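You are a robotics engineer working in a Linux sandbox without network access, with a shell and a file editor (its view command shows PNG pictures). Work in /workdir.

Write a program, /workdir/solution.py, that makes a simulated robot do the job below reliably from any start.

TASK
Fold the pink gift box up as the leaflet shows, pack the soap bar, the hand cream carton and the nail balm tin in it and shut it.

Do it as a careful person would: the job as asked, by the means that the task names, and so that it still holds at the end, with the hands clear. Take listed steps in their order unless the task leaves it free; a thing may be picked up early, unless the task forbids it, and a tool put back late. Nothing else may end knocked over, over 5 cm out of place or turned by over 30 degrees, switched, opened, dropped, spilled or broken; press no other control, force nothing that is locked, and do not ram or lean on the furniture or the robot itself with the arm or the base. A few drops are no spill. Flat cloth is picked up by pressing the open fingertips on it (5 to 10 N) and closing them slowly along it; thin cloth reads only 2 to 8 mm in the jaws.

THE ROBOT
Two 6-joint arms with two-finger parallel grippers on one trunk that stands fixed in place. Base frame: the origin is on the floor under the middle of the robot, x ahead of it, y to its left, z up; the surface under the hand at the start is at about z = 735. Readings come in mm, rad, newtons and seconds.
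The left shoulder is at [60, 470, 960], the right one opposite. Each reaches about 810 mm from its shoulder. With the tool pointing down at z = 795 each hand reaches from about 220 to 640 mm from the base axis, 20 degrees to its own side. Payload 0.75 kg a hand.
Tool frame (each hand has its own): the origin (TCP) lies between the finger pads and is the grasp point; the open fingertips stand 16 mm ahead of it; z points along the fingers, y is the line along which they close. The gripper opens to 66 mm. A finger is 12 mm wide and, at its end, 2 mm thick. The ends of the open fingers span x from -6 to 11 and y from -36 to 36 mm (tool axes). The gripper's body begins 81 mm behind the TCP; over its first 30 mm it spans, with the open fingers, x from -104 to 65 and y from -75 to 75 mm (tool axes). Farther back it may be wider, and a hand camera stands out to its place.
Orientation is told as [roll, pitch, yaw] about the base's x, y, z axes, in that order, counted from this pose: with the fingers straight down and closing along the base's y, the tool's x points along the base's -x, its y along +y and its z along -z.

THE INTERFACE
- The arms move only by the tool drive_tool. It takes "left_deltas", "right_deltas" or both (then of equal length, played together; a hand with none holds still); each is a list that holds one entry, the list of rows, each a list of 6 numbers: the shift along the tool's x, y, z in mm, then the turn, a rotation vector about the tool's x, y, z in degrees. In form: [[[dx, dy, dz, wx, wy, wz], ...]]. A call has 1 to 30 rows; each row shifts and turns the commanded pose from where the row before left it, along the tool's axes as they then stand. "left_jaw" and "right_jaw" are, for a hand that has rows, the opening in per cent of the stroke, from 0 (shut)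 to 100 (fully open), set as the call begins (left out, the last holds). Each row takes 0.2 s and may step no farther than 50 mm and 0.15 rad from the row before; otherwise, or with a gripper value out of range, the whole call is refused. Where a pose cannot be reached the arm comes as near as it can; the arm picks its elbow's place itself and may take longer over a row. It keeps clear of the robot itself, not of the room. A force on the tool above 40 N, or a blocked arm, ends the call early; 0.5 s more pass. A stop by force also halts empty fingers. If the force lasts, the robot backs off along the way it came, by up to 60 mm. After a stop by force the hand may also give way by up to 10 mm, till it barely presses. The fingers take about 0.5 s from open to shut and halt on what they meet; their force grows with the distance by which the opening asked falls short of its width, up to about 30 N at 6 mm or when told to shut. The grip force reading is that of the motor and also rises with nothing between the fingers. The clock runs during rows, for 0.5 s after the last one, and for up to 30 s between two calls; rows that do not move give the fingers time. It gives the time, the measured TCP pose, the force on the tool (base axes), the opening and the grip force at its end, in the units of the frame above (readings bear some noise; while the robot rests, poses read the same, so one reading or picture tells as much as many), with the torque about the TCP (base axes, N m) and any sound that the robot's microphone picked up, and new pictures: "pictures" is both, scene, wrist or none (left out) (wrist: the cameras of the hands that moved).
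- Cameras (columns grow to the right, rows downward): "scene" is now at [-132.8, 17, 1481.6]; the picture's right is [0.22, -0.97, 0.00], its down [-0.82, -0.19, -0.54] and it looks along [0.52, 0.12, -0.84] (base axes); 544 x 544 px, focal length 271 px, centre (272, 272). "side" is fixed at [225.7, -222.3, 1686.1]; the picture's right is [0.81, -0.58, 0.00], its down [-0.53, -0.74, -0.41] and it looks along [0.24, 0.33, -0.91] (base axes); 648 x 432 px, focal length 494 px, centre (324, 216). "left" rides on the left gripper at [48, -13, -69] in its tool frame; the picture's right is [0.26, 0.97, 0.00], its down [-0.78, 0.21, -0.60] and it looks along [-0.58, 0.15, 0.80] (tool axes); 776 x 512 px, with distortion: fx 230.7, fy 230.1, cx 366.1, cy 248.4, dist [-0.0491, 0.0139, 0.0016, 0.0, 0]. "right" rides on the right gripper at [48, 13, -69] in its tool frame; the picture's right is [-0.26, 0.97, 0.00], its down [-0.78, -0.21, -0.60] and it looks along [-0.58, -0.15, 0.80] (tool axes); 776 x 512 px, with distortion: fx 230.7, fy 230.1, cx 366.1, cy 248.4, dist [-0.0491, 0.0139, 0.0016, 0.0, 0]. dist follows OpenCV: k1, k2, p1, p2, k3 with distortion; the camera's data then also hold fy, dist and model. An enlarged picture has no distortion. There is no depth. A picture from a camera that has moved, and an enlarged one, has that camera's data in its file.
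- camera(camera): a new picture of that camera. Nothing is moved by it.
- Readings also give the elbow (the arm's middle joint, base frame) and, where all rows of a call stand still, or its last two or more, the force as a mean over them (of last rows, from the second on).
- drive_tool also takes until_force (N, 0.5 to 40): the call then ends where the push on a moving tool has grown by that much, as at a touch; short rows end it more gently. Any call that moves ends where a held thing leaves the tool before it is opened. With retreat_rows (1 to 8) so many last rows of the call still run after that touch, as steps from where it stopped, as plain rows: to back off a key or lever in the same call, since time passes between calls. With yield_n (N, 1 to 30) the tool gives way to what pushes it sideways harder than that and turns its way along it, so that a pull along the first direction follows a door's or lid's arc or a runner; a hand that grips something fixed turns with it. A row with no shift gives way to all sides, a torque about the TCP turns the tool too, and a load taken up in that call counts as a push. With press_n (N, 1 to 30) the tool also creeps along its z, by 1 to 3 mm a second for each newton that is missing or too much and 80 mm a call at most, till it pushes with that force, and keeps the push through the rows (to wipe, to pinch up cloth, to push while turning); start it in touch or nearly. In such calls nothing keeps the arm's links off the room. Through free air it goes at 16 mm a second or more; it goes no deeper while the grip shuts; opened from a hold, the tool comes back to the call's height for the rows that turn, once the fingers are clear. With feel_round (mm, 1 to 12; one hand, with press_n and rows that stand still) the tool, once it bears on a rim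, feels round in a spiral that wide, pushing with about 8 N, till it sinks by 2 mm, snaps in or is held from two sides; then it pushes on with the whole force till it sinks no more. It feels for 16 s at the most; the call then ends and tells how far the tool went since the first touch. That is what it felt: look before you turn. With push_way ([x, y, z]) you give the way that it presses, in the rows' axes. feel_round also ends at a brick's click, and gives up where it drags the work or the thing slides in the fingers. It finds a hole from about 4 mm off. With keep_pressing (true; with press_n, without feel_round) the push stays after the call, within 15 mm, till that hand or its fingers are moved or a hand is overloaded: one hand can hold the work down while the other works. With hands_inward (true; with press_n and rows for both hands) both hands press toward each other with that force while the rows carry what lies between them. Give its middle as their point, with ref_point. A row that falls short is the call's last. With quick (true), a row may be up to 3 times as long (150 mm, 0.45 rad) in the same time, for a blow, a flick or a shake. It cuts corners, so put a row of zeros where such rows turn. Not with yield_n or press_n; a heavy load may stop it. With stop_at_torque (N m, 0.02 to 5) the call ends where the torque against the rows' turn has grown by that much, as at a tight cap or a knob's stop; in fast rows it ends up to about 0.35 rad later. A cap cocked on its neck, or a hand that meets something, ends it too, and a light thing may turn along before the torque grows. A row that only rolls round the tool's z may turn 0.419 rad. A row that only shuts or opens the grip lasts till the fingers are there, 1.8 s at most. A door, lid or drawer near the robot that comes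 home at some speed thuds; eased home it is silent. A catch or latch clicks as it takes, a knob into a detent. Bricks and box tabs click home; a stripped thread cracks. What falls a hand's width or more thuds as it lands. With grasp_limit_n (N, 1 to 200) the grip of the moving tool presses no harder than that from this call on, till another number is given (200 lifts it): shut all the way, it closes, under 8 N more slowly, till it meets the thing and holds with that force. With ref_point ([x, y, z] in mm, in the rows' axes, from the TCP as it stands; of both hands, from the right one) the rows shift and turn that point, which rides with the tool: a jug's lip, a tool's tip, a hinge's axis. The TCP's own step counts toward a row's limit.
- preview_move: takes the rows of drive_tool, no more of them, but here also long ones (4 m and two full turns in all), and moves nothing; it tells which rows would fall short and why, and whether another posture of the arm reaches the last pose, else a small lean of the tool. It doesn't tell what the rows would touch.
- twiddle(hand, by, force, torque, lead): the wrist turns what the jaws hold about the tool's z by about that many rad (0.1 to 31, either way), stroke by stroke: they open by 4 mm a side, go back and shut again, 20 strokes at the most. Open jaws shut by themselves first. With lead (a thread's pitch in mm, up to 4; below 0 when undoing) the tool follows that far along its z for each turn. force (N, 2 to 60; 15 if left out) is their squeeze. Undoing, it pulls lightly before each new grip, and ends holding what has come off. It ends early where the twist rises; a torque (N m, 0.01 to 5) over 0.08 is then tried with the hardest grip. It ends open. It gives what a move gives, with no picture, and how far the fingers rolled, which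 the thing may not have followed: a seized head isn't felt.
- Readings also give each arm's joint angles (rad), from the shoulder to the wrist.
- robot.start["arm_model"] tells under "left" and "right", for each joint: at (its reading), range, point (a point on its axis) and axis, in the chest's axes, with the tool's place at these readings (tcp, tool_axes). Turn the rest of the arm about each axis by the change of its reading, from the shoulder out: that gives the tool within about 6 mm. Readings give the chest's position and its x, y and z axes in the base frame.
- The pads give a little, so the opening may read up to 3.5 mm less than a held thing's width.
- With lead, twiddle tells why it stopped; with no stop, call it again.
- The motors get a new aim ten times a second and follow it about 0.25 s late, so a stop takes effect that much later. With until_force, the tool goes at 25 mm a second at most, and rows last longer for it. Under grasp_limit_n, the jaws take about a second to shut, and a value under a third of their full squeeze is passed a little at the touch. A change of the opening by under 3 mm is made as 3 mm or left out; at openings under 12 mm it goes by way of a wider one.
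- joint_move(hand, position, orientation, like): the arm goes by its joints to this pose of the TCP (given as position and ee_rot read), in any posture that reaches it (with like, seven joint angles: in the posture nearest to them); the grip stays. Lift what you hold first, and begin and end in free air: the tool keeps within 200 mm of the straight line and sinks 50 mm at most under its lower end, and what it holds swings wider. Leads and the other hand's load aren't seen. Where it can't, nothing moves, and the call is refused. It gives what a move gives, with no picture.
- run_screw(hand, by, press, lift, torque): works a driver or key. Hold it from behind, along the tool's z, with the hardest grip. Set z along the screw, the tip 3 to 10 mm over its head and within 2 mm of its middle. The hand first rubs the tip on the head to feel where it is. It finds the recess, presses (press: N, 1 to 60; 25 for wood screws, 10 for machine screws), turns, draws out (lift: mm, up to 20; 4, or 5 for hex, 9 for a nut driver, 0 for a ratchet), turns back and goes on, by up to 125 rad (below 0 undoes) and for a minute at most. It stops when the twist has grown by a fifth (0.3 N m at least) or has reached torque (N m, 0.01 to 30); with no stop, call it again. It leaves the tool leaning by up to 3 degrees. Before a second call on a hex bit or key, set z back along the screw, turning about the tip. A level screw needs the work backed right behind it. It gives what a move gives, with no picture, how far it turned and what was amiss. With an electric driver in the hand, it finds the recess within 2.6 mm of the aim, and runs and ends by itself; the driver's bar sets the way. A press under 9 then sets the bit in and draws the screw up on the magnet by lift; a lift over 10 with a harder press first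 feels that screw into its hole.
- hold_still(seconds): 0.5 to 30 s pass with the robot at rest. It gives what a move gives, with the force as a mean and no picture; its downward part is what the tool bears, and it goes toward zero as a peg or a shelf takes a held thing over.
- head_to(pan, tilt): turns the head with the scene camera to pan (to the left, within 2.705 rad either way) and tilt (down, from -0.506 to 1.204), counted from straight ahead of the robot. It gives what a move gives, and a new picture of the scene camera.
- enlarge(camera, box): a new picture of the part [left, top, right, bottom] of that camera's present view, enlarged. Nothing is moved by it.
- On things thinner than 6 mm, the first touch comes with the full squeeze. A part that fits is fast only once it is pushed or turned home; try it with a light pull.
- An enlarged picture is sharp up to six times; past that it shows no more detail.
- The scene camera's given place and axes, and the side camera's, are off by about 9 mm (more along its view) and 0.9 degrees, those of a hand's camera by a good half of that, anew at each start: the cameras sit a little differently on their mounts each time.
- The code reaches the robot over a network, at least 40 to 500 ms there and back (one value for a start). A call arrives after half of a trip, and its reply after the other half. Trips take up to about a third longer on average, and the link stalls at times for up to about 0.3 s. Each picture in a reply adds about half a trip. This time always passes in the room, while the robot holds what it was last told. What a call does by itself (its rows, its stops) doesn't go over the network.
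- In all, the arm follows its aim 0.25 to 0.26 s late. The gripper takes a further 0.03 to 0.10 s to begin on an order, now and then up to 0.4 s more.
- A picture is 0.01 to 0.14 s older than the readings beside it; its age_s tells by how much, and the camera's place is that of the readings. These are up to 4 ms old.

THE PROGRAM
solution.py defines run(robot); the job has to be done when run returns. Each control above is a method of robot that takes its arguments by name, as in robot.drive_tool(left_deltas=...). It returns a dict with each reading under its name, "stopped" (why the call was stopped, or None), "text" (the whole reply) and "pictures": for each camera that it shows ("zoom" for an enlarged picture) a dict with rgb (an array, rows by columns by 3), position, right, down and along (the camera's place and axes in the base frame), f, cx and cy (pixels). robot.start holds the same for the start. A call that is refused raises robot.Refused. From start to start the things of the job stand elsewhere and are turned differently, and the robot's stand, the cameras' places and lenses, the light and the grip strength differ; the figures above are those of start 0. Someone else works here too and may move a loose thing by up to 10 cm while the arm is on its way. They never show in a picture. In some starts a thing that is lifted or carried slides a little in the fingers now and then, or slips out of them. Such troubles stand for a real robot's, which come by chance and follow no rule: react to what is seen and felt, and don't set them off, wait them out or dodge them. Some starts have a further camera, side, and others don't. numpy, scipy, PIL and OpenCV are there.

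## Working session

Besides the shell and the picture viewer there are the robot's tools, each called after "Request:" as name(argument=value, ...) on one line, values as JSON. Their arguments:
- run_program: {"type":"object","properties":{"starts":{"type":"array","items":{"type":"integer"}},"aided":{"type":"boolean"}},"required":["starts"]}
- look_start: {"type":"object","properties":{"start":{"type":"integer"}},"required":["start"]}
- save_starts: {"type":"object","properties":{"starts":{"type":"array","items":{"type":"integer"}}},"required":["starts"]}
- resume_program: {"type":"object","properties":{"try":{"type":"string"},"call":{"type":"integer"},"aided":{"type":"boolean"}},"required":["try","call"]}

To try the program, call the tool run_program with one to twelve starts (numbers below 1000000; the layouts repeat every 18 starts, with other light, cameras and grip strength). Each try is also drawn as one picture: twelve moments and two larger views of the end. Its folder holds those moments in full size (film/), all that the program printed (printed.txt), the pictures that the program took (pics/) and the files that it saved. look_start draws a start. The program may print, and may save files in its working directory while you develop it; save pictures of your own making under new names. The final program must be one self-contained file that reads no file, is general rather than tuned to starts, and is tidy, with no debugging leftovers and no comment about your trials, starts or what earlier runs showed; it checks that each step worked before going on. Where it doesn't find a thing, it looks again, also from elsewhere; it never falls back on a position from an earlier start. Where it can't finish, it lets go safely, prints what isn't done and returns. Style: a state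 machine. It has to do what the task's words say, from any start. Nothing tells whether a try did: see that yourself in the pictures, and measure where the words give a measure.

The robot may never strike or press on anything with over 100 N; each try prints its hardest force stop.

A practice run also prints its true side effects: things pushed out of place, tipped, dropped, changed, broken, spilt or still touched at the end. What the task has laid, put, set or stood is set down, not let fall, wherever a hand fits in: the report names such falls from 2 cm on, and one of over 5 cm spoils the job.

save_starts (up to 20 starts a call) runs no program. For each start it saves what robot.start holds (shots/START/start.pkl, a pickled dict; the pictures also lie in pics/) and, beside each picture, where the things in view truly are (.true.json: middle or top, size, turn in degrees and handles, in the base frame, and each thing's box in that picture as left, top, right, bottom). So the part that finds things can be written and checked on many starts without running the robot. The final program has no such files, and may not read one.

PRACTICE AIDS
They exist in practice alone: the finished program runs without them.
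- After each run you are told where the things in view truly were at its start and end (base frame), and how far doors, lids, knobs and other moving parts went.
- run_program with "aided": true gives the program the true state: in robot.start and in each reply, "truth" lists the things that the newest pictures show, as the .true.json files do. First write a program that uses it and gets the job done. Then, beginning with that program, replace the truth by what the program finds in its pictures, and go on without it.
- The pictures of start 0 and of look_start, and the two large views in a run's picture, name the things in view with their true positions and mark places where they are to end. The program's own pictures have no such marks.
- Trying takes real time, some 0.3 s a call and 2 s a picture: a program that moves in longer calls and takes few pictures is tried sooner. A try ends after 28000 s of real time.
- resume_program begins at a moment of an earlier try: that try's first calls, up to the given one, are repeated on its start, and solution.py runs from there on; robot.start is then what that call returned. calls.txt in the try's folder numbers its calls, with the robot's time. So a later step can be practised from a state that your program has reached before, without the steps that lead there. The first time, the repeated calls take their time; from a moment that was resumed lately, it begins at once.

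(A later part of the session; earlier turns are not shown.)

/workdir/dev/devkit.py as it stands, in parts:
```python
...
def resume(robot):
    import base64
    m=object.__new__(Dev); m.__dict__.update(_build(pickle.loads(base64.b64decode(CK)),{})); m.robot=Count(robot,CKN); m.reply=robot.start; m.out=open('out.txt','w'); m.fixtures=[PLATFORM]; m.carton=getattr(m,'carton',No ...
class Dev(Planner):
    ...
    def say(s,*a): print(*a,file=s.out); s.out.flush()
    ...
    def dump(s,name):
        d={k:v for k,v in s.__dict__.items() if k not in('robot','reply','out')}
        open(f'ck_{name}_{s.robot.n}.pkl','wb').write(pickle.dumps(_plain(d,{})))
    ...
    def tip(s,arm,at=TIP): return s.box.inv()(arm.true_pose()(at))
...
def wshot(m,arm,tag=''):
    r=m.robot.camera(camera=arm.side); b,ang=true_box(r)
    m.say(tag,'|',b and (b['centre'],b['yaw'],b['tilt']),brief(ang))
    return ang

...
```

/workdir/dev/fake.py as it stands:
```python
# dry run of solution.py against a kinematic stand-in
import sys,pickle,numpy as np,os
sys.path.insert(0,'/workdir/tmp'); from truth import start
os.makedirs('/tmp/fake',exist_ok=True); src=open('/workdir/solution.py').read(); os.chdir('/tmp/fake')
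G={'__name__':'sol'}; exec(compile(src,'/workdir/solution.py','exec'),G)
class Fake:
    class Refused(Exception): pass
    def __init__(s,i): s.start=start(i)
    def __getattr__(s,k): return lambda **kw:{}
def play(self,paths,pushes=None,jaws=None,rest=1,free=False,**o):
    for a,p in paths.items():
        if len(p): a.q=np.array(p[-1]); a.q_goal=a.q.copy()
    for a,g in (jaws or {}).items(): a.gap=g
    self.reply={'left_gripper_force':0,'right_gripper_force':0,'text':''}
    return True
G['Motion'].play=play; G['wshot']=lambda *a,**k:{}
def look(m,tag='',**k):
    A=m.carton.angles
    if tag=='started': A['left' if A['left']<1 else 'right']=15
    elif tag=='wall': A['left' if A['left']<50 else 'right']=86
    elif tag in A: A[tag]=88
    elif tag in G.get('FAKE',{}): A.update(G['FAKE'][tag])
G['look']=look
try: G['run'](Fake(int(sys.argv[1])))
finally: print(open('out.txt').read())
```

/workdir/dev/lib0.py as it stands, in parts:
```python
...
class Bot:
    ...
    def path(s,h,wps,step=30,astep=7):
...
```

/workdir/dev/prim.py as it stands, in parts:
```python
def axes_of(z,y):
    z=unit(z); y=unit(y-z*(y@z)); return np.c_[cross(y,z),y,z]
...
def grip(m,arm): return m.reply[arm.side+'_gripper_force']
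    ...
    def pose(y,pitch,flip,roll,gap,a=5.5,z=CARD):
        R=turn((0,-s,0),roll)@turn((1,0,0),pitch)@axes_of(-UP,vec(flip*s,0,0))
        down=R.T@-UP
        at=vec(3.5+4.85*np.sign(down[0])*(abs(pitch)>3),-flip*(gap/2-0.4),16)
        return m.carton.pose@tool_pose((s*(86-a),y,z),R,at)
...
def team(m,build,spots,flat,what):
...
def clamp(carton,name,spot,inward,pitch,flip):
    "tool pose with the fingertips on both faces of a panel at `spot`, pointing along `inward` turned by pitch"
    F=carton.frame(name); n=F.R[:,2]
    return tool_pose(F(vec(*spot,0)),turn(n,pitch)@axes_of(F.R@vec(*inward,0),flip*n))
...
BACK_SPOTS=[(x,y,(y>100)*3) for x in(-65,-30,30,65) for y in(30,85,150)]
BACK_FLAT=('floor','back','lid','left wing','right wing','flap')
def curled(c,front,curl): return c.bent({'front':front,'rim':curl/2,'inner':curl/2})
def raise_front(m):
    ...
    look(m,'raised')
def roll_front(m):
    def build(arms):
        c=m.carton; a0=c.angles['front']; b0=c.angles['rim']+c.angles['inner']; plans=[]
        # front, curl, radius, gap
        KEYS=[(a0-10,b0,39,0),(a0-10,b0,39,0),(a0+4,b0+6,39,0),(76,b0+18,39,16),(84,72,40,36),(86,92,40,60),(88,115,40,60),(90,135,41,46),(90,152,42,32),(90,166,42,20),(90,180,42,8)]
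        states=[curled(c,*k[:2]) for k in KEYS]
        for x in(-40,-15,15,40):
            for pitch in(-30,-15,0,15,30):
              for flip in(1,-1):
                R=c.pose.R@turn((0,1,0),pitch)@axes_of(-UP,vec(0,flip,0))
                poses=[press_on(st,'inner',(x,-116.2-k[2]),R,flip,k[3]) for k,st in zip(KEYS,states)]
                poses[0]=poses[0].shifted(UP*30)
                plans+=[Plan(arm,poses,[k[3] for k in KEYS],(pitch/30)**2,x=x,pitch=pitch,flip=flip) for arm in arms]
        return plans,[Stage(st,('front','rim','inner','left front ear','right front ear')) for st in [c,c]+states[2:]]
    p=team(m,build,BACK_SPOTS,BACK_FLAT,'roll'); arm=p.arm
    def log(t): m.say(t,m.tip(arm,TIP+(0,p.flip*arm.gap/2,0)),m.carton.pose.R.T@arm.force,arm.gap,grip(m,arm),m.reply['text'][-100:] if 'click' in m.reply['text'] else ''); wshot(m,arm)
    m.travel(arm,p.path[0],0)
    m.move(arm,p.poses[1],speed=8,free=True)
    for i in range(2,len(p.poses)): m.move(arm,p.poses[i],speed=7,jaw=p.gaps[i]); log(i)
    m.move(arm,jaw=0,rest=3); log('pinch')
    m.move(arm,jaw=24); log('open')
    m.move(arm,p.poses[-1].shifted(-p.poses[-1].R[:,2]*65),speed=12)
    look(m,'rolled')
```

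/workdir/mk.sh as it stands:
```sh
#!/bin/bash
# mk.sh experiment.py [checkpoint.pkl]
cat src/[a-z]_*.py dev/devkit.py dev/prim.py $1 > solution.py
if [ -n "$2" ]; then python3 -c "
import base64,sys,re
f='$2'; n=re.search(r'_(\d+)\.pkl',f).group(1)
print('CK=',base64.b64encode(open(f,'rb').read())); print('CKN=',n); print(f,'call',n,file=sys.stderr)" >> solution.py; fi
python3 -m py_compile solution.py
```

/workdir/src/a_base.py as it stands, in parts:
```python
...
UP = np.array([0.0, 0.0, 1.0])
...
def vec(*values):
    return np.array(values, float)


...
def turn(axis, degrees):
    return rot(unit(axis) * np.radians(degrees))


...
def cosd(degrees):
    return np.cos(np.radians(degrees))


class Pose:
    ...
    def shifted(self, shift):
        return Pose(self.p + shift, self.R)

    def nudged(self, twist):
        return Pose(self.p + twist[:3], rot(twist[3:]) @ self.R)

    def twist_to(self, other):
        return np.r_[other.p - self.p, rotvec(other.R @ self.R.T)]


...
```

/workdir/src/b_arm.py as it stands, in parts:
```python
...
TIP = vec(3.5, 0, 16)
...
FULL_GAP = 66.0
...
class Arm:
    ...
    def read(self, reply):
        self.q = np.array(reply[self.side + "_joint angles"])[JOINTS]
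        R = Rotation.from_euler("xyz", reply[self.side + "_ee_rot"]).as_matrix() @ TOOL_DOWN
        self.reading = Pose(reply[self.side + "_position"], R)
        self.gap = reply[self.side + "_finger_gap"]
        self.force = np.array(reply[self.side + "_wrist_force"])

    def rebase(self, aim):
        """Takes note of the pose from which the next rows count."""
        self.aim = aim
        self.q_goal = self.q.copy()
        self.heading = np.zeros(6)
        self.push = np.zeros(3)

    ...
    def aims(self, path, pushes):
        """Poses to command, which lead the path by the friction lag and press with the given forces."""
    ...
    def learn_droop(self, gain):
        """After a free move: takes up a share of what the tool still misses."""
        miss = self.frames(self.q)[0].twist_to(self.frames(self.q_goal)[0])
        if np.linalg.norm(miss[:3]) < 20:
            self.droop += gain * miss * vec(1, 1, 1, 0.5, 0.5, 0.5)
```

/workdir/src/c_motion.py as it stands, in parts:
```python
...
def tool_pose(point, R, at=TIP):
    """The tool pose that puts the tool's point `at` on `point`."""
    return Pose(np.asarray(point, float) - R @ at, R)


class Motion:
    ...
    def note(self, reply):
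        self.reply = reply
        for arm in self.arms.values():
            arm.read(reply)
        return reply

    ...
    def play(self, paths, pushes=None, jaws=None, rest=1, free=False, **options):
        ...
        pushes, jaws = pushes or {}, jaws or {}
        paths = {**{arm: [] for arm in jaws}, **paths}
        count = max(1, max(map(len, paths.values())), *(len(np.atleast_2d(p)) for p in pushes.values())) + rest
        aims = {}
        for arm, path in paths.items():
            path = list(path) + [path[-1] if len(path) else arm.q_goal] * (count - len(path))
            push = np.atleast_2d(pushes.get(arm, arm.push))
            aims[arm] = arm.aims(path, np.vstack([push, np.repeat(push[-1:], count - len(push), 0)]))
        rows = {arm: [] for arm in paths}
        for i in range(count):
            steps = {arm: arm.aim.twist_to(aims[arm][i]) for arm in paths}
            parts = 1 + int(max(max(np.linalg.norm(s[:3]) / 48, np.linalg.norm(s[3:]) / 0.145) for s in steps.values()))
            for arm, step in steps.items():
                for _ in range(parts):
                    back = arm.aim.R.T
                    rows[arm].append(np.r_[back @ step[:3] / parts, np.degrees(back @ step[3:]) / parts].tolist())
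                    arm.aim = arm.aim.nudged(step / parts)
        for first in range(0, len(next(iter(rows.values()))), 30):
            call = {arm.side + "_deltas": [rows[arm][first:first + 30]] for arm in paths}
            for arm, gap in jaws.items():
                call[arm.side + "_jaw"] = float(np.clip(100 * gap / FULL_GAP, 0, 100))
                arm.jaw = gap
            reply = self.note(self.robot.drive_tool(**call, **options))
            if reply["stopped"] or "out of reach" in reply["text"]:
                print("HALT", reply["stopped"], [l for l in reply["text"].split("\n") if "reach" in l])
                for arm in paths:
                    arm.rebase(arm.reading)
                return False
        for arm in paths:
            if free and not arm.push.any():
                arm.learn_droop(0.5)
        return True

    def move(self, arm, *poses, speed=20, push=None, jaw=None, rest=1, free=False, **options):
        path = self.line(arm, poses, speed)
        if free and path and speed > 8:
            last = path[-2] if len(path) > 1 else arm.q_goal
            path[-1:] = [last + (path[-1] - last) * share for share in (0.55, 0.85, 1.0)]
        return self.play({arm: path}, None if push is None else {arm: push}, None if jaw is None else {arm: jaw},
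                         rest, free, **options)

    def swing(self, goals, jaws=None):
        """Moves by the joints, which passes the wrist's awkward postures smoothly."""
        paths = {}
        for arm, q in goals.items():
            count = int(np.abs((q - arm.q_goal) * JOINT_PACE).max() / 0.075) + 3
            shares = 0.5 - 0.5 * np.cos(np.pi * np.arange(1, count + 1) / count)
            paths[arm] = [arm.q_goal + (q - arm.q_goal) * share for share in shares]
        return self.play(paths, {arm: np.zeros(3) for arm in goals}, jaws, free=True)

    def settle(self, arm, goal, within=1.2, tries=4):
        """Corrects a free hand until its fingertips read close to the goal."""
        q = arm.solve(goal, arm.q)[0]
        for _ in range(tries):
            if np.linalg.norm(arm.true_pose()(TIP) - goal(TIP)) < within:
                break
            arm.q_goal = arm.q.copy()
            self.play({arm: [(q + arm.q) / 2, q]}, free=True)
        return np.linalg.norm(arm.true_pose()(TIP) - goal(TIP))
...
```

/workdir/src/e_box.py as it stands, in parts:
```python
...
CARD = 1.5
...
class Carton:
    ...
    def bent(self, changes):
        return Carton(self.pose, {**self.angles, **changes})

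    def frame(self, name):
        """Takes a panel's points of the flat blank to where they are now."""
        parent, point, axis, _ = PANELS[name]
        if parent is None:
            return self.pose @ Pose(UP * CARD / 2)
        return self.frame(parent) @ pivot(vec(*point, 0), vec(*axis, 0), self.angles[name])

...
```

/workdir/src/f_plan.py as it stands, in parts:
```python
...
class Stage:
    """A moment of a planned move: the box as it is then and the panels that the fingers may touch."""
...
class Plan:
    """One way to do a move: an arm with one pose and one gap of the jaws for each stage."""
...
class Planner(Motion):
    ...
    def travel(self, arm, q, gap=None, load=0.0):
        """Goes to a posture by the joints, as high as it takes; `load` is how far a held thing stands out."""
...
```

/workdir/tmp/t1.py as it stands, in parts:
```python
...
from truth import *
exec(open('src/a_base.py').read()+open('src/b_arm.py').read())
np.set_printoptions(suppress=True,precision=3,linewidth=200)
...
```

View /workdir/tmp/a.png

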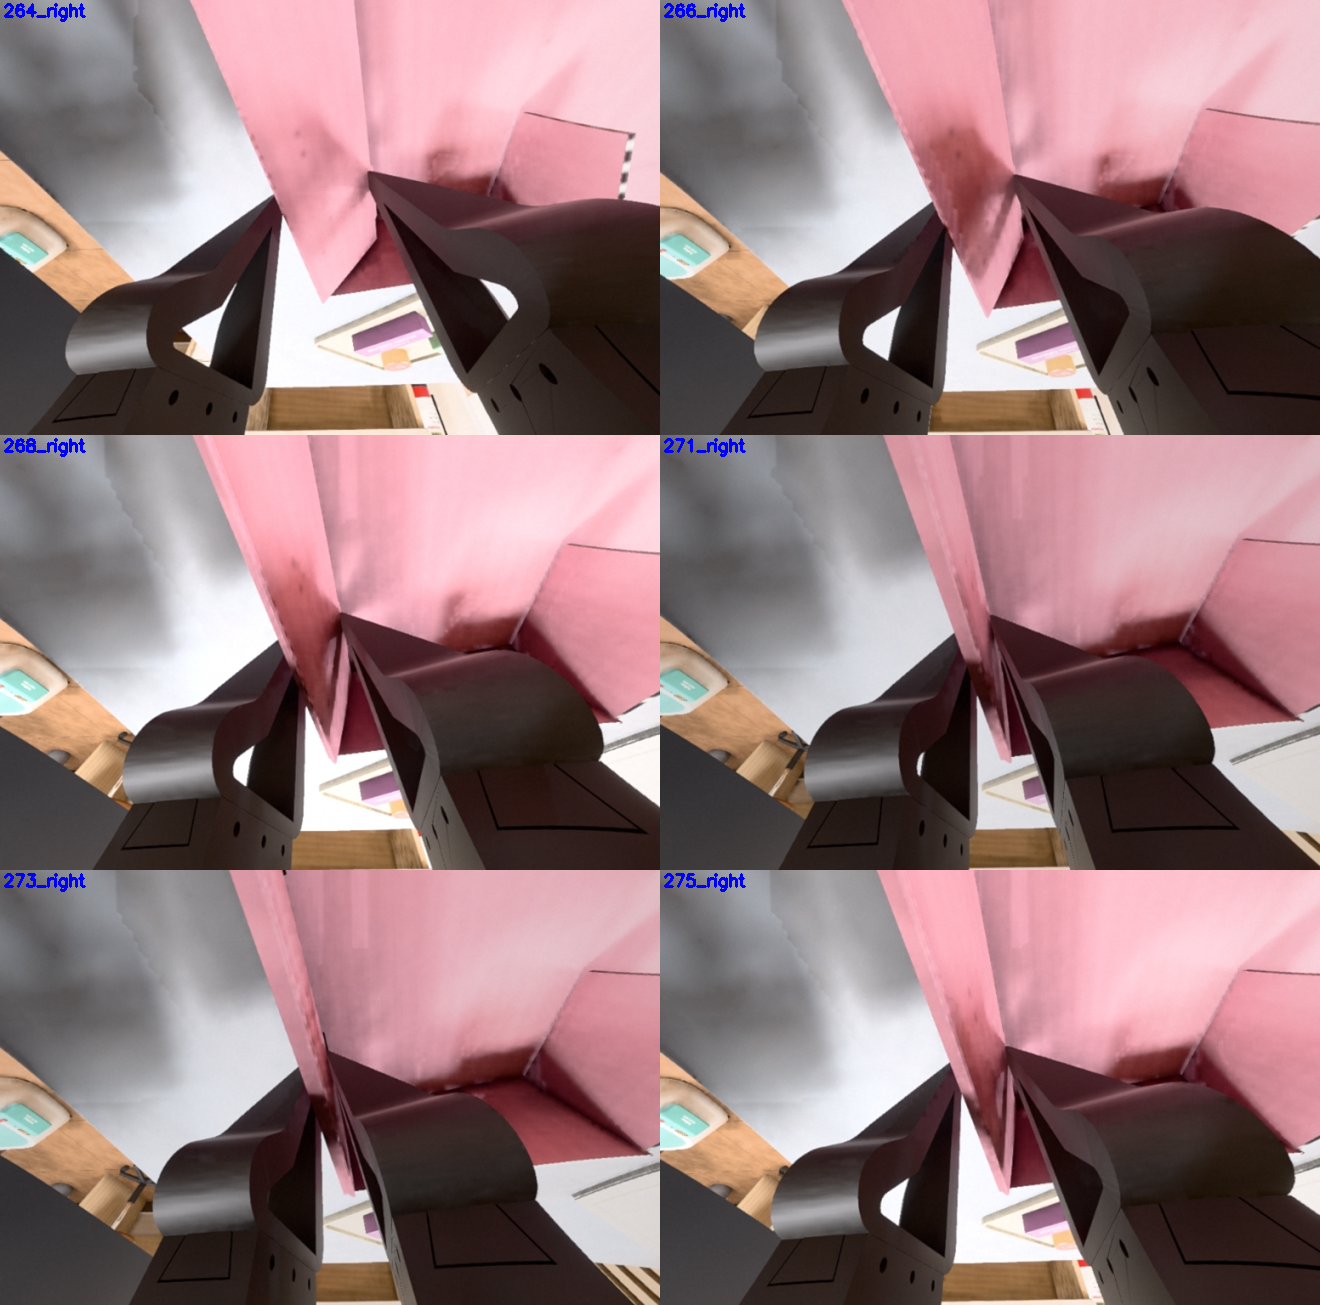

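```bash
cd /workdir && python3 - <<'E'
s=open('src/c_motion.py').read()
a=s.index("        rows = {arm: [] for arm in paths}\n"); b=s.index("    def move(self")
s=s[:a]+'''        for arm, gap in jaws.items():
            options[arm.side + "_jaw"] = float(np.clip(100 * gap / FULL_GAP, 0, 100))
        done = 0
        while done < count:
            rows, marks = self.rows({arm: aims[arm][done:] for arm in paths})
            reply = self.note(self.robot.drive_tool(**rows, **options))
            if reply["stopped"] or "out of reach" in reply["text"]:
                print("HALT", reply["stopped"], [l for l in reply["text"].split("\\n") if "reach" in l])
                if "left the tool" not in (reply["stopped"] or ""):
                    for arm in paths:
                        arm.rebase(arm.reading)
                    return False
                row = re.search(r"row (\\d+)", reply["stopped"])
                marks = [0] + marks[:int(row.group(1)) - 1] if row else marks
                for arm in paths:
                    arm.aim = arm.reading
            done += marks[-1]
        for arm in paths:
            if free and not arm.push.any():
                arm.learn_droop(0.5)
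        return True

    @staticmethod
    def rows(aims):
        """One call's rows toward the aims, and how many aims are reached after each row."""
        rows, marks, done = {arm: [] for arm in aims}, [], 0
        while len(marks) < 30 and done < min(map(len, aims.values())):
            steps = {arm: arm.aim.twist_to(aims[arm][done]) for arm in aims}
            parts = 1 + int(max(max(np.linalg.norm(s[:3]) / 48, np.linalg.norm(s[3:]) / 0.145) for s in steps.values()))
            for arm, step in steps.items():
                back = arm.aim.R.T
                rows[arm].append((np.r_[back @ step[:3], np.degrees(back @ step[3:])] / parts).tolist())
                arm.aim = arm.aim.nudged(step / parts)
            done += parts == 1
            marks.append(done)
        return {arm.side + "_deltas": [rows[arm]] for arm in aims}, marks

'''+s[b:]
s=s.replace('''        self.reply = reply
        for arm''','''        self.reply = reply
        if re.search("click|thud|crack|sound", reply["text"]): print("SOUND", self.robot.n, {k: v for k, v in reply.items() if "sound" in k or "hear" in k}, [l for l in reply["text"].split("\\n") if re.search("click|thud|crack|sound", l)])
        for arm''')
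open('src/c_motion.py','w').write(s)
s=open('src/a_base.py').read()
open('src/a_base.py','w').write("import re\n\n"+s)
s=open('dev/prim.py').read()
a=s.index("    for i in range(2,len(p.poses)): m.move(arm,p.poses[i],speed=7,jaw=p.gaps[i]); log(i)")
s=s[:a]+'''    for i in range(2,len(p.poses)): m.move(arm,p.poses[i],speed=7,jaw=p.gaps[i],rest=0)
    m.move(arm,jaw=0,rest=3); log('pinch')
    return p,log
'''
open('dev/prim.py','w').write(s)
E
cat > dev/e19.py <<'E'
def run(robot):
    m=resume(robot)
    p,log=roll_front(m); arm=p.arm; m.dump('pinched')
    m.say(m.reply['text']); m.say(list(m.reply))
    for f in (6,12,18,24,30):
        m.move(arm,push=np.linspace(arm.push,(0,0,-f),2),rest=1); log(f)
    m.move(arm,push=(0,0,0),rest=1)
    m.move(arm,jaw=24); log('open')
    m.move(arm,jaw=50); log('open')
    m.move(arm,p.poses[-1].shifted(UP*22),jaw=16); log('up')
    m.move(arm,jaw=0,rest=5,grasp_limit_n=10); log('light')
    m.move(arm,p.poses[-1].shifted(UP*12),speed=3,push=(0,0,-10)); log('slide')
    m.move(arm,p.poses[-1],speed=3,push=(0,0,-15)); log('slide')
    m.move(arm,push=(0,0,0),rest=1)
    m.move(arm,jaw=50,grasp_limit_n=200); log('open'); m.dump('tried')
E
./mk.sh dev/e19.py runs/023_start5/ck_raised_208.pkl
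```

```text
runs/023_start5/ck_raised_208.pkl call 208
```

Request:
resume_program(try="023_start5", call=208, aided=true)

```text
start 5: the program ran to its end; ended at 599 s after 40 calls; force stops 0; side effects: gift box inner is still touched; gift box back is still touched; picture: runs/024_start5/film.png
truly, at the start (base frame, mm): pink gift box middle [344.0, 34.0, 736.0], turned -71.0 degrees; soap bar middle [568.0, -235.0, 749.0], turned 152.0 degrees; pink gift box inside top [345.0, 34.0, 737.0], turned -71.0 degrees; hand cream carton middle [470.0, -223.0, 749.0], turned -126.0 degrees; nail balm tin middle [517.0, -309.0, 748.0], turned 146.0 degrees; gift goods tray middle [513.0, -252.0, 739.0], turned 146.0 degrees; pink gift box back wall middle [425.0, 62.0, 736.0], turned to -0.0 degrees (shut 90.0, open 0.0); pink gift box front wall middle [263.0, 6.0, 736.0], turned to -0.0 degrees (shut 90.0, open 0.0); pink gift box left side middle [307.0, 140.0, 736.0], turned to -0.0 degrees (shut 90.0, open 0.0); pink gift box wall top middle [236.0, -4.0, 736.0], turned to -0.0 degrees (shut 90.0, open 0.0); pink gift box left back ear middle [387.0, 167.0, 736.0], turned to 0.0 degrees (shut 90.0, open 0.0); pink gift box right side middle [380.0, -72.0, 736.0], turned to -0.0 degrees (shut 90.0, open 0.0); pink gift box left front ear middle [225.0, 111.0, 736.0], turned to -0.0 degrees (shut 90.0, open 0.0); pink gift box right back ear middle [460.0, -44.0, 736.0], turned to 0.0 degrees (shut 90.0, open 0.0); pink gift box inner wall middle [209.0, -13.0, 736.0], turned to -0.0 degrees (shut 90.0, open 0.0); pink gift box right front ear middle [298.0, -100.0, 736.0], turned to -0.0 degrees (shut 90.0, open 0.0)
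truly, at the end (base frame, mm): pink gift box middle [375.0, 24.0, 736.0], turned -68.0 degrees; soap bar middle [568.0, -235.0, 749.0], turned 152.0 degrees; pink gift box inside top [376.0, 24.0, 737.0], turned -68.0 degrees; hand cream carton middle [470.0, -223.0, 749.0], turned -126.0 degrees; nail balm tin middle [517.0, -309.0, 748.0], turned 146.0 degrees; pink gift box right front ear middle [342.0, -51.0, 763.0], turned to 89.5 degrees (shut 90.0, open 0.0); pink gift box left back ear middle [407.0, 100.0, 763.0], turned to 87.1 degrees (shut 90.0, open 0.0); pink gift box front wall middle [319.0, 2.0, 762.0], turned to 88.6 degrees (shut 90.0, open 0.0); pink gift box inner wall middle [333.0, 7.0, 769.0], turned to 107.8 degrees (shut 90.0, open 0.0); pink gift box wall top middle [320.0, 2.0, 790.0], turned to 43.2 degrees (shut 90.0, open 0.0); pink gift box right side middle [407.0, -57.0, 762.0], turned to 88.2 degrees (shut 90.0, open 0.0); pink gift box back wall middle [454.0, 55.0, 736.0], turned to -0.0 degrees (shut 90.0, open 0.0); pink gift box left side middle [343.0, 105.0, 762.0], turned to 88.2 degrees (shut 90.0, open 0.0); pink gift box left lid wing middle [496.0, 181.0, 736.0], turned to 1.3 degrees (shut 90.0, open 0.0); pink gift box left front ear middle [300.0, 56.0, 763.0], turned to 89.5 degrees (shut 90.0, open 0.0); pink gift box lid middle [531.0, 86.0, 736.0], turned to 0.0 degrees (shut 90.0, open 0.0)
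truly, parts that move: pink gift box back wall turns from 90 (shut) to 0 (open) degrees: -0 at the start, -1.5 to 9.3 on the way, -0 at the end; pink gift box front wall turns from 90 (shut) to 0 (open) degrees: -0 at the start, -0 to 90.5 on the way, 88.6 at the end; pink gift box left side turns from 90 (shut) to 0 (open) degrees: -0 at the start, -0 to 88.3 on the way, 88.2 at the end; pink gift box wall top turns from 90 (shut) to 0 (open) degrees: -0 at the start, -0.1 to 55.7 on the way, 43.2 at the end; pink gift box left back ear turns from 90 (shut) to 0 (open) degrees: 0 at the start, 0 to 87.1 on the way, 87.1 at the end; pink gift box right side turns from 90 (shut) to 0 (open) degrees: -0 at the start, -0 to 88.3 on the way, 88.2 at the end; pink gift box left front ear turns from 90 (shut) to 0 (open) degrees: -0 at the start, -0 to 90.5 on the way, 89.5 at the end; pink gift box right back ear turns from 90 (shut) to 0 (open) degrees: 0 at the start, 0 to 88 on the way, 87.7 at the end
HALT stopped in row 1 (right hand): the held thing left the tool; the commanded pose is now the measured one []
```

```bash
cd /workdir; cut -c1-260 $(ls -d runs/*|tail -1)/out.txt; ls $(ls -d runs/*|tail -1)
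```

```text
planning 0.3 1.0 cost 0.10105196452878176
roll (kept) right {'cost': 0.0, 'room': 18.0, 'x': 40.0, 'pitch': 0.0, 'flip': 1.0} q [ 1.1  0.5  1.6 -0.1  1.   2.3] [ 1.   0.8  1.3 -0.1  1.   2.2]
pinch [ 40.9 -54.4  12.9] [-1.8  2.4 -3.2] 5.6 17.0 
 | ([379.0, 23.0, 738.0], -67.0, 2) fro=90 rim=54 inn=126 bac=2 lef=88 lfe=90 lbe=87 rig=88 rfe=90
clock: 574.1
left_position: [429.8, 121.0, 756.6]
left_ee_rot: [-0.131, 0.276, 0.431]
left_wrist_force: [0.7, -0.7, 4.9]
left_mean force: [0.44, 0.22, 5.62]
left_wrist_torque: [0.0, 0.02, -0.02]
left_finger_gap: 0.0
left_gripper_force: 15.2
left_joint angles: [0.639, 0.831, 0.0, 1.347, 0.361, 1.011, 0.887]
left_elbow: [270.1, 314.1, 1118.0]
right_position: [343.6, -36.0, 760.3]
right_ee_rot: [0.054, -0.028, -1.199]
right_wrist_force: [1.5, 2.6, -3.2]
right_mean force: [1.64, 2.53, -3.25]
right_wrist_torque: [-0.11, 0.12, -0.08]
right_finger_gap: 5.6
right_gripper_force: 17.0
right_joint angles: [1.012, 0.82, 0.0, 1.318, -0.065, 0.977, 2.244]
right_elbow: [198.1, -249.0, 1121.1]
right joints allow a turn about the tool's z of: [0.698, -5.236]
chest position: [-0.1, -0.0, 960.1]
chest axes: [[1.0, 0.0, 0.0001], [0.0, 1.0, 0.0], [-0.0001, 0.0, 1.0]]
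head pan, tilt: [-0.04, 0.956]
['stopped', 'text', 'clock', 'left_position', 'left_ee_rot', 'left_wrist_force', 'left_mean force', 'left_wrist_torque', 'left_finger_gap', 'left_gripper_force', 'left_joint angles', 'left_elbow', 'right_position', 'right_ee_rot', 'right_wrist_force', 'right_m
6 [ 41.7 -56.3  11.1] [-1.3  2.4 -1.2] 5.6 16.9 
 | ([378.0, 21.0, 737.0], -67.0, 1) fro=90 rim=55 inn=125 lef=88 lfe=90 lbe=87 rig=88 rfe=90
12 [ 42.3 -57.3  10.3] [-1.8  3.7 -0.7] 5.6 16.4 
 | ([377.0, 21.0, 736.0], -67.0, 0) fro=90 rim=55 inn=124 lef=88 lfe=90 lbe=87 rig=88 rfe=90
18 [ 41.6 -58.1   9.8] [-2.7  4.   3.2] 5.6 16.8 
 | ([377.0, 20.0, 736.0], -67.0, 0) fro=90 rim=55 inn=124 lef=88 lfe=90 lbe=87 rig=88 rfe=90
24 [ 42.7 -58.    9. ] [-2.   4.3 13.8] 5.6 16.7 
 | ([377.0, 20.0, 736.0], -67.0, 0) fro=90 rim=55 inn=124 lef=88 lfe=90 lbe=87 rig=88 rfe=90
30 [ 42.5 -58.3   9. ] [-3.1  5.6 16.9] 5.6 17.3 
 | ([377.0, 20.0, 736.0], -67.0, 0) fro=90 rim=56 inn=124 lef=88 lfe=90 lbe=87 rig=88 rfe=90
open [ 39.9 -45.8  13.4] [-0.5  1.5 -2.2] 24.8 0.5 
 | ([375.0, 21.0, 736.0], -68.0, 0) fro=89 rim=45 inn=116 lef=88 lfe=90 lbe=87 rig=88 rfe=90
open [ 40.4 -33.1  13.5] [-0.3  1.3 -2. ] 49.6 0.4 
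 | ([375.0, 21.0, 736.0], -68.0, 0) fro=88 rim=41 inn=106 lef=88 lfe=90 lbe=87 rig=88 rfe=90
up [ 39.9 -48.4  35.6] [ 1.   0.2 -2.4] 16.0 1.3 
 | ([374.0, 24.0, 746.0], -70.0, 9) fro=90 rim=44 inn=121 bac=9 lef=88 lfe=90 lbe=87 rig=88 rfe=90
light [ 39.6 -51.6  37.1] [-1.   1.4 -4.1] 8.4 11.2 
 | ([376.0, 26.0, 747.0], -69.0, 9) fro=90 rim=51 inn=126 bac=9 lef=88 lfe=90 lbe=87 rig=88 rfe=90
slide [ 42.8 -60.9  16.2] [-0.2 -0.4  6.4] 5.6 11.0 
 | ([374.0, 22.0, 736.0], -68.0, 0) fro=90 rim=55 inn=125 lef=88 lfe=90 lbe=87 rig=88 rfe=90
slide [ 43.3 -60.7   5.1] [ 0.9  0.  15.1] 6.0 9.1 
 | ([374.0, 22.0, 736.0], -68.0, 0) fro=90 rim=56 inn=124 lef=88 lfe=90 lbe=87 rig=88 rfe=90
open [ 41.9 -35.4   7.3] [-0.6 -0.3  0.8] 50.0 0.3 
 | ([375.0, 24.0, 736.0], -68.0, 0) fro=89 rim=43 inn=108 lef=88 lfe=90 lbe=87 rig=88 rfe=90
calls.txt
ck_pinched_222.pkl
ck_tried_248.pkl
film
film.png
out.txt
pics
printed.txt
solution.py
```

```bash
cd /workdir && python3 - <<'E'
s=open('dev/prim.py').read()
a=s.index("def curled("); b=s.index("def roll_front")
s=s[:a]+'''def curled(c,front,curl): return c.bent({'front':front,'rim':min(90,curl),'inner':max(0,curl-90)})
def raise_front(m):
    GAP=44; SLOT=12
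    def build(arms):
        c=m.carton; a0=c.angles['front']; plans=[]
        lift=[c.bent({'front':a}) for a in (a0,a0,a0,a0+12,a0+24,68,80)]
        bend=[curled(c,*k) for k in((82,0),(76,14),(66,35),(56,60),(48,88),(48,45),(48,45))]
        for x in(-20,0,20):
          for lean in(0,12):
            for pitch in(-30,-15,0,15,30):
              for flip in(1,-1):
                poses=[]
                def axes(tilt): return c.pose.R@turn((1,0,0),tilt)@turn((0,1,0),pitch)@axes_of(-UP,vec(0,flip,0))
                for st in lift:
                    k=(st.angles['front']-a0)/(80-a0)
                    depth=14+10*k
                    poses.append(tool_pose(st.frame('inner')(vec(x+60*np.tan(np.radians(pitch)),-167.1+2*(1-k),0)),axes(lean*(1-k)),TIP+vec(0,-flip*(GAP/2-.4+.095*depth),-depth)))
                poses[1]=poses[1].shifted(c.pose.R@vec(0,-10-14*np.tan(np.radians(lean+5)),0)); poses[0]=poses[1].shifted(UP*30)
                for st in bend:
                    d=8-5*st.angles['rim']/90
                    A,B=st.frame('front')(vec(x,-111.5+d,CARD/2)),st.frame('inner')(vec(x,-167.1,-CARD/2))
                    v=c.pose.R.T@(B-A)
                    tilt=np.degrees(np.arctan2(-v[1],v[2])-np.arcsin((SLOT-.8)/np.linalg.norm(v))-.095/cosd(pitch))
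                    poses.append(tool_pose(A,axes(tilt),TIP+vec(0,flip*(SLOT/2-.4),0)))
                poses[-2]=clamp(bend[-2],'inner',(x,-140),(0,1),pitch,flip)
                poses[-1]=poses[-2].shifted(-poses[-2].R[:,2]*55)
                plans+=[Plan(arm,poses,[GAP]*7+[SLOT]*5+[30]*2,((12-lean)/20)**2+(pitch/30)**2,x=x,lean=lean,pitch=pitch,flip=flip) for arm in arms]
        return plans,[Stage(st,('inner','rim','front')) for st in lift+bend]
    p=team(m,build,BACK_SPOTS,BACK_FLAT,'front'); arm=p.arm
    def log(t): m.say(t,m.tip(arm),m.carton.pose.R.T@arm.force,arm.gap,grip(m,arm)); wshot(m,arm)
    m.travel(arm,p.path[0],GAP)
    m.move(arm,p.poses[1],speed=8,free=True); m.move(arm,p.poses[2],speed=4)
    m.move(arm,*p.poses[3:7],speed=6); log('up')
    m.move(arm,p.poses[6].shifted(-p.flip*p.poses[6].R[:,1]*(GAP-SLOT-8)/2),speed=12,jaw=SLOT+8,rest=0)
    m.move(arm,p.poses[7],speed=8); m.move(arm,jaw=SLOT); log('deep')
    for i in range(8,12): m.move(arm,p.poses[i],speed=12); log(i)
    m.robot.hold_still(seconds=8); log('bent')
    m.move(arm,p.poses[12],speed=14,jaw=30); m.move(arm,p.poses[13],speed=12)
    look(m,'raised')
'''+s[b:]
open('dev/prim.py','w').write(s)
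E
cat > dev/e20.py <<'E'
def run(robot):
    m=resume(robot)
    raise_front(m); m.dump('raised')
    p,log=roll_front(m,True); arm=p.arm; m.dump('pinched')
    m.move(arm,jaw=40); log('open')
    m.move(arm,p.poses[-1].shifted(-p.poses[-1].R[:,2]*65),speed=12)
    look(m,'rolled'); m.dump('rolled')
FAKE={'tipped':{'front':33},'raised':{'front':45,'rim':48}}
E
sed -i 's/^def roll_front(m):/def roll_front(m,trace=False):/; s/m.move(arm,p.poses\[i\],speed=7,jaw=p.gaps\[i\],rest=0)$/m.move(arm,p.poses[i],speed=7,jaw=p.gaps[i],rest=0); trace and log(i)/' dev/prim.py
./mk.sh dev/e20.py runs/023_start5/ck_tipped_183.pkl; python3 dev/fake.py 5 | cut -c1-250
```

```text
why: ranked 13 of 120
   left {'cost': 3.1, 'room': -7.2, 'x': 20.0, 'lean': 0.0, 'pitch': -15.0, 'flip': 1.0} q [1.2 0.6 1.5 0.  0.8 0. ] [ 1.1  0.5  1.4  0.1  0.9 -0.1]
    table,fix,forefix,finger,body,fore [14.6 -7.2 27.   2.4 -6.7 64.3] [11  1  0 11  7 11]
   left {'cost': 2.9, 'room': -0.8, 'x': 0.0, 'lean': 0.0, 'pitch': -15.0, 'flip': 1.0} q [1.2 0.6 1.6 0.  0.8 0. ] [ 1.1  0.5  1.5  0.1  0.9 -0.1]
    table,fix,forefix,finger,body,fore [ 14.6 -10.   27.   -4.1  -5.5  61. ] [11  1  0 11  7 11]
   left {'cost': 3.3, 'room': -7.5, 'x': -20.0, 'lean': 0.0, 'pitch': 0.0, 'flip': 1.0} q [1.2 0.7 1.3 0.  1.2 0. ] [ 1.1  0.6  1.2  0.1  1.3 -0.1]
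    table,fix,forefix,finger,body,fore [ 20.4  -7.5  27.  -10.5  -8.2  72.3] [11  1  0 11 11 11]
runs/023_start5/ck_tipped_183.pkl call 183
Traceback (most recent call last):
  File "/workdir/dev/fake.py", line 24, in <module>
    try: G['run'](Fake(int(sys.argv[1])))
         ~~~~~~~~^^^^^^^^^^^^^^^^^^^^^^^^
  File "/workdir/solution.py", line 1200, in run
    raise_front(m); m.dump('raised')
    ~~~~~~~~~~~^^^
  File "/workdir/solution.py", line 1166, in raise_front
    p=team(m,build,BACK_SPOTS,BACK_FLAT,'front'); arm=p.arm
  File "/workdir/solution.py", line 1028, in team
    if not works: why(m,plans,stages); raise Trouble('no hand for '+what)
                                       ^^^^^^^^^^^^^^^^^^^^^^^^^^^^^^^^^^
sol.Trouble: no hand for front
```

```bash
cd /workdir && python3 - <<'E'
s=open('dev/prim.py').read()
s=s.replace("((82,0),(76,14),(66,35),(56,60),(48,88),(48,45),(48,45))","((78,0),(70,14),(58,35),(46,58),(35,82),(40,45),(40,45))")
s=s.replace("for st in bend:\n                    d=8-5*st.angles['rim']/90","for st,slot in zip(bend,SLOTS):\n                    d=8-5*st.angles['rim']/90")
s=s.replace("(SLOT-.8)/np","(slot-.8)/np").replace("flip*(SLOT/2-.4),0","flip*(slot/2-.4),0").replace("[GAP]*7+[SLOT]*5+[30]*2","[GAP]*7+SLOTS").replace("GAP=44; SLOT=12","GAP=44; SLOT=10; SLOTS=[10,10,10,7,7,30,30]")
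s=s.replace("for i in range(8,12): m.move(arm,p.poses[i],speed=12); log(i)","for i in range(8,12): m.move(arm,p.poses[i],speed=12,jaw=p.gaps[i]); log(i)")
s=s.replace("a0+24,68,80)]\n        bend","a0+24,68,76)]\n        bend").replace("/(80-a0)","/(76-a0)")
open('dev/prim.py','w').write(s)
E
./mk.sh dev/e20.py runs/023_start5/ck_tipped_183.pkl; python3 dev/fake.py 5 | cut -c1-250
```

```text
planning 0.2 0.5 cost 7.031550499125425
pin left {'cost': 0.2, 'room': 27.0, 'x': -65.0, 'y': 85.0, 'lean': 15.0, 'az': 300.0, 'yaw': 180.0} q [0.6 0.8 1.4 0.4 1.  0.9] [0.6 0.8 1.4 0.4 1.  0.9]
pinned [ 0.6 -0.1 -1.9]
front right {'cost': 6.9, 'room': 0.4, 'x': 0.0, 'lean': 0.0, 'pitch': 15.0, 'flip': 1.0} q [1.1 0.5 1.7 0.2 0.8 2.2] [1.1 0.4 1.7 0.1 0.8 2.2]
apart [53.3]
up [  9.9 -59.3  82.5] [1.2 2.2 0.7] 44 0
deep [ -0.  -72.5  44. ] [1.2 2.2 0.7] 10 0
8 [  0.  -78.7  43.5] [1.2 2.2 0.7] 10 0
9 [  0.  -87.7  41.1] [1.2 2.2 0.7] 10 0
10 [  0.  -94.7  36.3] [1.2 2.2 0.7] 7 0
11 [  -0.  -101.4   31. ] [1.2 2.2 0.7] 7 0
bent [  -0.  -101.4   31. ] [1.2 2.2 0.7] 7 0
planning 0.3 0.9 cost 0.09697688768012917
roll (kept) right {'cost': 0.0, 'room': 18.0, 'x': 40.0, 'pitch': 0.0, 'flip': 1.0} q [ 1.1  0.5  1.5 -0.1  1.1  2.4] [ 1.   0.8  1.3 -0.1  1.   2.3]
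2 [ 40.  -86.9  83.3] [1.2 2.2 0.7] 0 0 
3 [ 40.  -38.2  78.3] [1.2 2.2 0.7] 16 0 
4 [ 40.  -25.   71.7] [1.2 2.2 0.7] 36 0 
5 [ 40.  -18.9  55.1] [1.2 2.2 0.7] 60 0 
6 [ 40.  -19.8  38.2] [1.2 2.2 0.7] 60 0 
7 [ 40.  -25.3  24.7] [1.2 2.2 0.7] 46 0 
8 [ 40.  -34.2  16.4] [1.2 2.2 0.7] 32 0 
9 [ 40.  -43.5  12.4] [1.2 2.2 0.7] 20 0 
10 [ 40.  -53.6  10.8] [1.2 2.2 0.7] 8 0 
pinch [ 40.  -57.6  10.8] [1.2 2.2 0.7] 0 0 
open [ 40.  -37.6  10.8] [1.2 2.2 0.7] 40 0 
runs/023_start5/ck_tipped_183.pkl call 183
```

Request:
resume_program(try="023_start5", call=183, aided=true)

```text
start 5: the program ran to its end; ended at 578 s after 56 calls; force stops 0; side effects: gift box back is still touched; picture: runs/025_start5/film.png
truly, at the start (base frame, mm): pink gift box middle [344.0, 34.0, 736.0], turned -71.0 degrees; soap bar middle [568.0, -235.0, 749.0], turned 152.0 degrees; pink gift box inside top [345.0, 34.0, 737.0], turned -71.0 degrees; hand cream carton middle [470.0, -223.0, 749.0], turned -126.0 degrees; nail balm tin middle [517.0, -309.0, 748.0], turned 146.0 degrees; gift goods tray middle [513.0, -252.0, 739.0], turned 146.0 degrees; pink gift box back wall middle [425.0, 62.0, 736.0], turned to -0.0 degrees (shut 90.0, open 0.0); pink gift box front wall middle [263.0, 6.0, 736.0], turned to -0.0 degrees (shut 90.0, open 0.0); pink gift box left side middle [307.0, 140.0, 736.0], turned to -0.0 degrees (shut 90.0, open 0.0); pink gift box wall top middle [236.0, -4.0, 736.0], turned to -0.0 degrees (shut 90.0, open 0.0); pink gift box left back ear middle [387.0, 167.0, 736.0], turned to 0.0 degrees (shut 90.0, open 0.0); pink gift box right side middle [380.0, -72.0, 736.0], turned to -0.0 degrees (shut 90.0, open 0.0); pink gift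 box left front ear middle [225.0, 111.0, 736.0], turned to -0.0 degrees (shut 90.0, open 0.0); pink gift box right back ear middle [460.0, -44.0, 736.0], turned to 0.0 degrees (shut 90.0, open 0.0); pink gift box inner wall middle [209.0, -13.0, 736.0], turned to -0.0 degrees (shut 90.0, open 0.0); pink gift box right front ear middle [298.0, -100.0, 736.0], turned to -0.0 degrees (shut 90.0, open 0.0)
truly, at the end (base frame, mm): pink gift box middle [371.0, 23.0, 736.0], turned -70.0 degrees; soap bar middle [568.0, -235.0, 749.0], turned 152.0 degrees; pink gift box inside top [372.0, 24.0, 737.0], turned -70.0 degrees; hand cream carton middle [470.0, -223.0, 749.0], turned -126.0 degrees; nail balm tin middle [517.0, -309.0, 748.0], turned 146.0 degrees; pink gift box left back ear middle [406.0, 99.0, 763.0], turned to 87.1 degrees (shut 90.0, open 0.0); pink gift box inner wall middle [307.0, 1.0, 789.0], turned to 56.8 degrees (shut 90.0, open 0.0); pink gift box right front ear middle [335.0, -51.0, 764.0], turned to 87.9 degrees (shut 90.0, open 0.0); pink gift box back wall middle [451.0, 52.0, 736.0], turned to -0.0 degrees (shut 90.0, open 0.0); pink gift box wall top middle [284.0, -8.0, 778.0], turned to 53.3 degrees (shut 90.0, open 0.0); pink gift box left side middle [341.0, 106.0, 762.0], turned to 86.6 degrees (shut 90.0, open 0.0); pink gift box front wall middle [299.0, -2.0, 756.0], turned to 50.3 degrees (shut 90.0, open 0.0); pink gift box right side middle [400.0, -59.0, 762.0], turned to 86.3 degrees (shut 90.0, open 0.0); pink gift box left lid wing middle [498.0, 177.0, 736.0], turned to 0.1 degrees (shut 90.0, open 0.0); pink gift box lid middle [529.0, 79.0, 736.0], turned to 0.0 degrees (shut 90.0, open 0.0); pink gift box left front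 ear middle [296.0, 59.0, 763.0], turned to 87.9 degrees (shut 90.0, open 0.0)
truly, parts that move: pink gift box back wall turns from 90 (shut) to 0 (open) degrees: -0 at the start, -1.5 to 3.5 on the way, -0 at the end; pink gift box front wall turns from 90 (shut) to 0 (open) degrees: -0 at the start, -0 to 89.7 on the way, 50.3 at the end; pink gift box left side turns from 90 (shut) to 0 (open) degrees: -0 at the start, -0 to 91.6 on the way, 86.6 at the end; pink gift box wall top turns from 90 (shut) to 0 (open) degrees: -0 at the start, -0.1 to 91.4 on the way, 53.3 at the end; pink gift box left back ear turns from 90 (shut) to 0 (open) degrees: 0 at the start, 0 to 87.1 on the way, 87.1 at the end; pink gift box right side turns from 90 (shut) to 0 (open) degrees: -0 at the start, -0 to 90.8 on the way, 86.3 at the end; pink gift box left front ear turns from 90 (shut) to 0 (open) degrees: -0 at the start, -0 to 97 on the way, 87.9 at the end; pink gift box right back ear turns from 90 (shut) to 0 (open) degrees: 0 at the start, 0 to 88 on the way, 87.6 at the end
HALT stopped in row 6 (right hand): the held thing left the tool; the commanded pose is now the measured one []
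```

```bash
cd /workdir; cut -c1-260 $(ls -d runs/*|tail -1)/out.txt; ls $(ls -d runs/*|tail -1)
```

```text
planning 0.2 0.5 cost 7.031550499125425
pin left {'cost': 0.2, 'room': 27.0, 'x': -65.0, 'y': 85.0, 'lean': 15.0, 'az': 300.0, 'yaw': 180.0} q [0.6 0.8 1.4 0.4 1.  0.9] [0.6 0.8 1.4 0.4 1.  0.9]
pinned [ 0.3 -0.2 10.2]
held | moved [4.  2.9] -0.6 tilt 0 fro=33 lef=82 lfe=87 lbe=87 rig=85 rfe=87 rbe=88
front right {'cost': 6.8, 'room': 3.3, 'x': -20.0, 'lean': 0.0, 'pitch': 15.0, 'flip': 1.0} q [1.1 0.5 1.7 0.2 0.8 2.2] [1.1 0.5 1.6 0.1 0.8 2.3]
apart [40.7]
up [-12.2 -61.9  79.7] [ 1.5 -3.2  0.1] 44.0 0.0
 | ([376.0, 25.0, 737.0], -69.0, 1) fro=69 rim=6 inn=5 lef=82 lfe=87 lbe=87 rfe=87 rbe=88
deep [-22.6 -74.9  40.9] [ 2.2 -3.4  0.5] 9.6 0.1
 | ([375.0, 25.0, 737.0], -69.0, 1) fro=68 rim=7 inn=6 lef=82 lfe=87 lbe=87 rfe=88 rbe=88
8 [-22.8 -78.8  43.1] [ 0.  -0.8  1.2] 10.0 1.5
 | ([376.0, 25.0, 738.0], -68.0, 2) fro=62 rim=12 inn=11 bac=2 lef=82 lfe=87 lbe=87 rfe=88 rbe=88
9 [-21.5 -83.9  40.9] [0.3 1.3 0.6] 11.6 4.6
 | ([376.0, 24.0, 738.0], -68.0, 2) fro=56 rim=24 inn=14 bac=2 lef=82 lfe=87 lbe=87 rfe=88 rbe=88
10 [-17.5 -85.2  38.4] [-0.6  2.3  2.2] 11.2 12.1
 | ([375.0, 21.0, 736.0], -67.0, 0) fro=58 rim=39 inn=6 lef=82 lfe=87 lbe=87 rfe=88 rbe=88
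11 [ -18.3 -103.7   24.8] [-4.   3.7  1.1] 8.0 2.2
 | ([375.0, 21.0, 736.0], -67.0, 0) fro=24 rim=90 inn=6 lef=82 lfe=87 lbe=87 rfe=88 rbe=88
bent [ -18.3 -103.7   24.8] [-4.   3.7  1.1] 8.0 2.2
 | ([375.0, 21.0, 736.0], -67.0, 0) fro=24 rim=91 inn=6 lef=82 lfe=87 lbe=87 rfe=88 rbe=88
raised | moved [ 3.1 -1.8] 1.2 tilt 0 fro=36 rim=53 lef=82 lfe=87 lbe=87 rig=85 rfe=88 rbe=88
planning 0.2 1.1 cost 0.09530588144731654
roll (kept) right {'cost': 0.0, 'room': 18.0, 'x': 40.0, 'pitch': 0.0, 'flip': 1.0} q [ 1.1  0.5  1.6 -0.1  1.   2.4] [ 1.   0.8  1.3 -0.1  1.   2.3]
2 [ 39.9 -97.4  78.9] [ 2.1 -2.5  0.9] 0.0 15.9 
 | ([375.0, 21.0, 736.0], -67.0, 0) fro=42 rim=54 lef=82 lfe=87 lbe=87 rig=85 rfe=88
3 [ 39.  -37.8  75. ] [ 2.7 -3.8  0. ] 16.0 0.0 
 | ([375.0, 21.0, 736.0], -67.0, 0) fro=73 rim=72 inn=4 lef=82 lfe=87 lbe=87 rig=85 rfe=88
4 [ 39.3 -24.8  71.6] [ 1.8 -3.7  0.7] 35.6 0.1 
 | ([375.0, 21.0, 736.0], -67.0, 0) fro=80 rim=73 inn=5 lef=82 lfe=92 lbe=87 rig=85 rfe=88
5 [ 38.5 -19.3  57.3] [-1.6  0.8  2.6] 59.6 0.2 
 | ([375.0, 21.0, 736.0], -67.0, 0) fro=75 rim=91 inn=9 lef=89 lfe=94 lbe=87 rig=89 rfe=89
6 [ 38.4 -17.7  45.1] [0.8 0.3 7.4] 59.6 0.0 
 | ([375.0, 21.0, 736.0], -67.0, 0) fro=79 rim=67 inn=47 lef=92 lfe=96 lbe=87 rig=91 rfe=94
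7 [ 37.3 -20.5  35.8] [ 1.  -2.1 10.2] 45.6 0.1 
 | ([373.0, 21.0, 736.0], -68.0, 0) fro=86 rim=40 inn=84 lef=92 lfe=97 lbe=87 rig=88 rfe=89 rbe=88
8 [ 40.2 -33.9  17.6] [-0.5  1.7  2.1] 32.0 0.8 
 | ([375.0, 21.0, 736.0], -68.0, 0) fro=88 rim=82 inn=71 lef=89 lfe=90 lbe=87 rig=89 rfe=90 rbe=88
9 [ 39.8 -41.5  14.8] [-1.9  4.6 -1.2] 20.4 0.3 
 | ([373.0, 22.0, 736.0], -69.0, 0) fro=89 rim=88 inn=73 lef=89 lfe=90 lbe=87 rig=89 rfe=90 rbe=88
10 [ 39.5 -52.2  14.4] [-2.   3.2  0.5] 8.8 3.7 
 | ([374.0, 22.0, 736.0], -69.0, 0) fro=90 rim=75 inn=101 lef=89 lfe=90 lbe=87 rig=89 rfe=90
pinch [ 39.9 -54.5  14.9] [-1.   2.2 -0.3] 5.6 19.9 
 | ([374.0, 22.0, 736.0], -69.0, 0) fro=90 rim=74 inn=106 lef=89 lfe=90 lbe=87 rig=89 rfe=90
open [ 40.1 -36.9  15. ] [-1.4  3.4 -0.5] 40.8 0.1 
 | ([374.0, 22.0, 736.0], -69.0, 0) fro=88 rim=72 inn=85 lef=89 lfe=90 lbe=87 rig=89 rfe=90
rolled | moved [-3.9 -3.3] -3.1 tilt 0 fro=50 rim=53 inn=57 lef=87 lfe=88 lbe=87 rig=86 rfe=88 rbe=88
calls.txt
ck_pinched_235.pkl
ck_raised_213.pkl
ck_rolled_239.pkl
film
film.png
out.txt
pics
printed.txt
solution.py
```

```bash
cd /workdir && ls runs/025_start5/pics | grep png | tail -8; python3 - <<'E'
import cv2,glob,numpy as np
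F=sorted(glob.glob('runs/025_start5/pics/*right.png'))[-4:]
ims=[cv2.resize(cv2.imread(f)[90:290,330:530],None,fx=3.3,fy=3.3,interpolation=cv2.INTER_CUBIC) for f in F]
cv2.imwrite('tmp/a.png',np.vstack([np.hstack(ims[:2]),np.hstack(ims[2:])]))
E
```

```text
269_right.png
271_right.png
273_right.png
275_right.png
277_right.png
279_right.png
282_right.png
284_zoom.png
```

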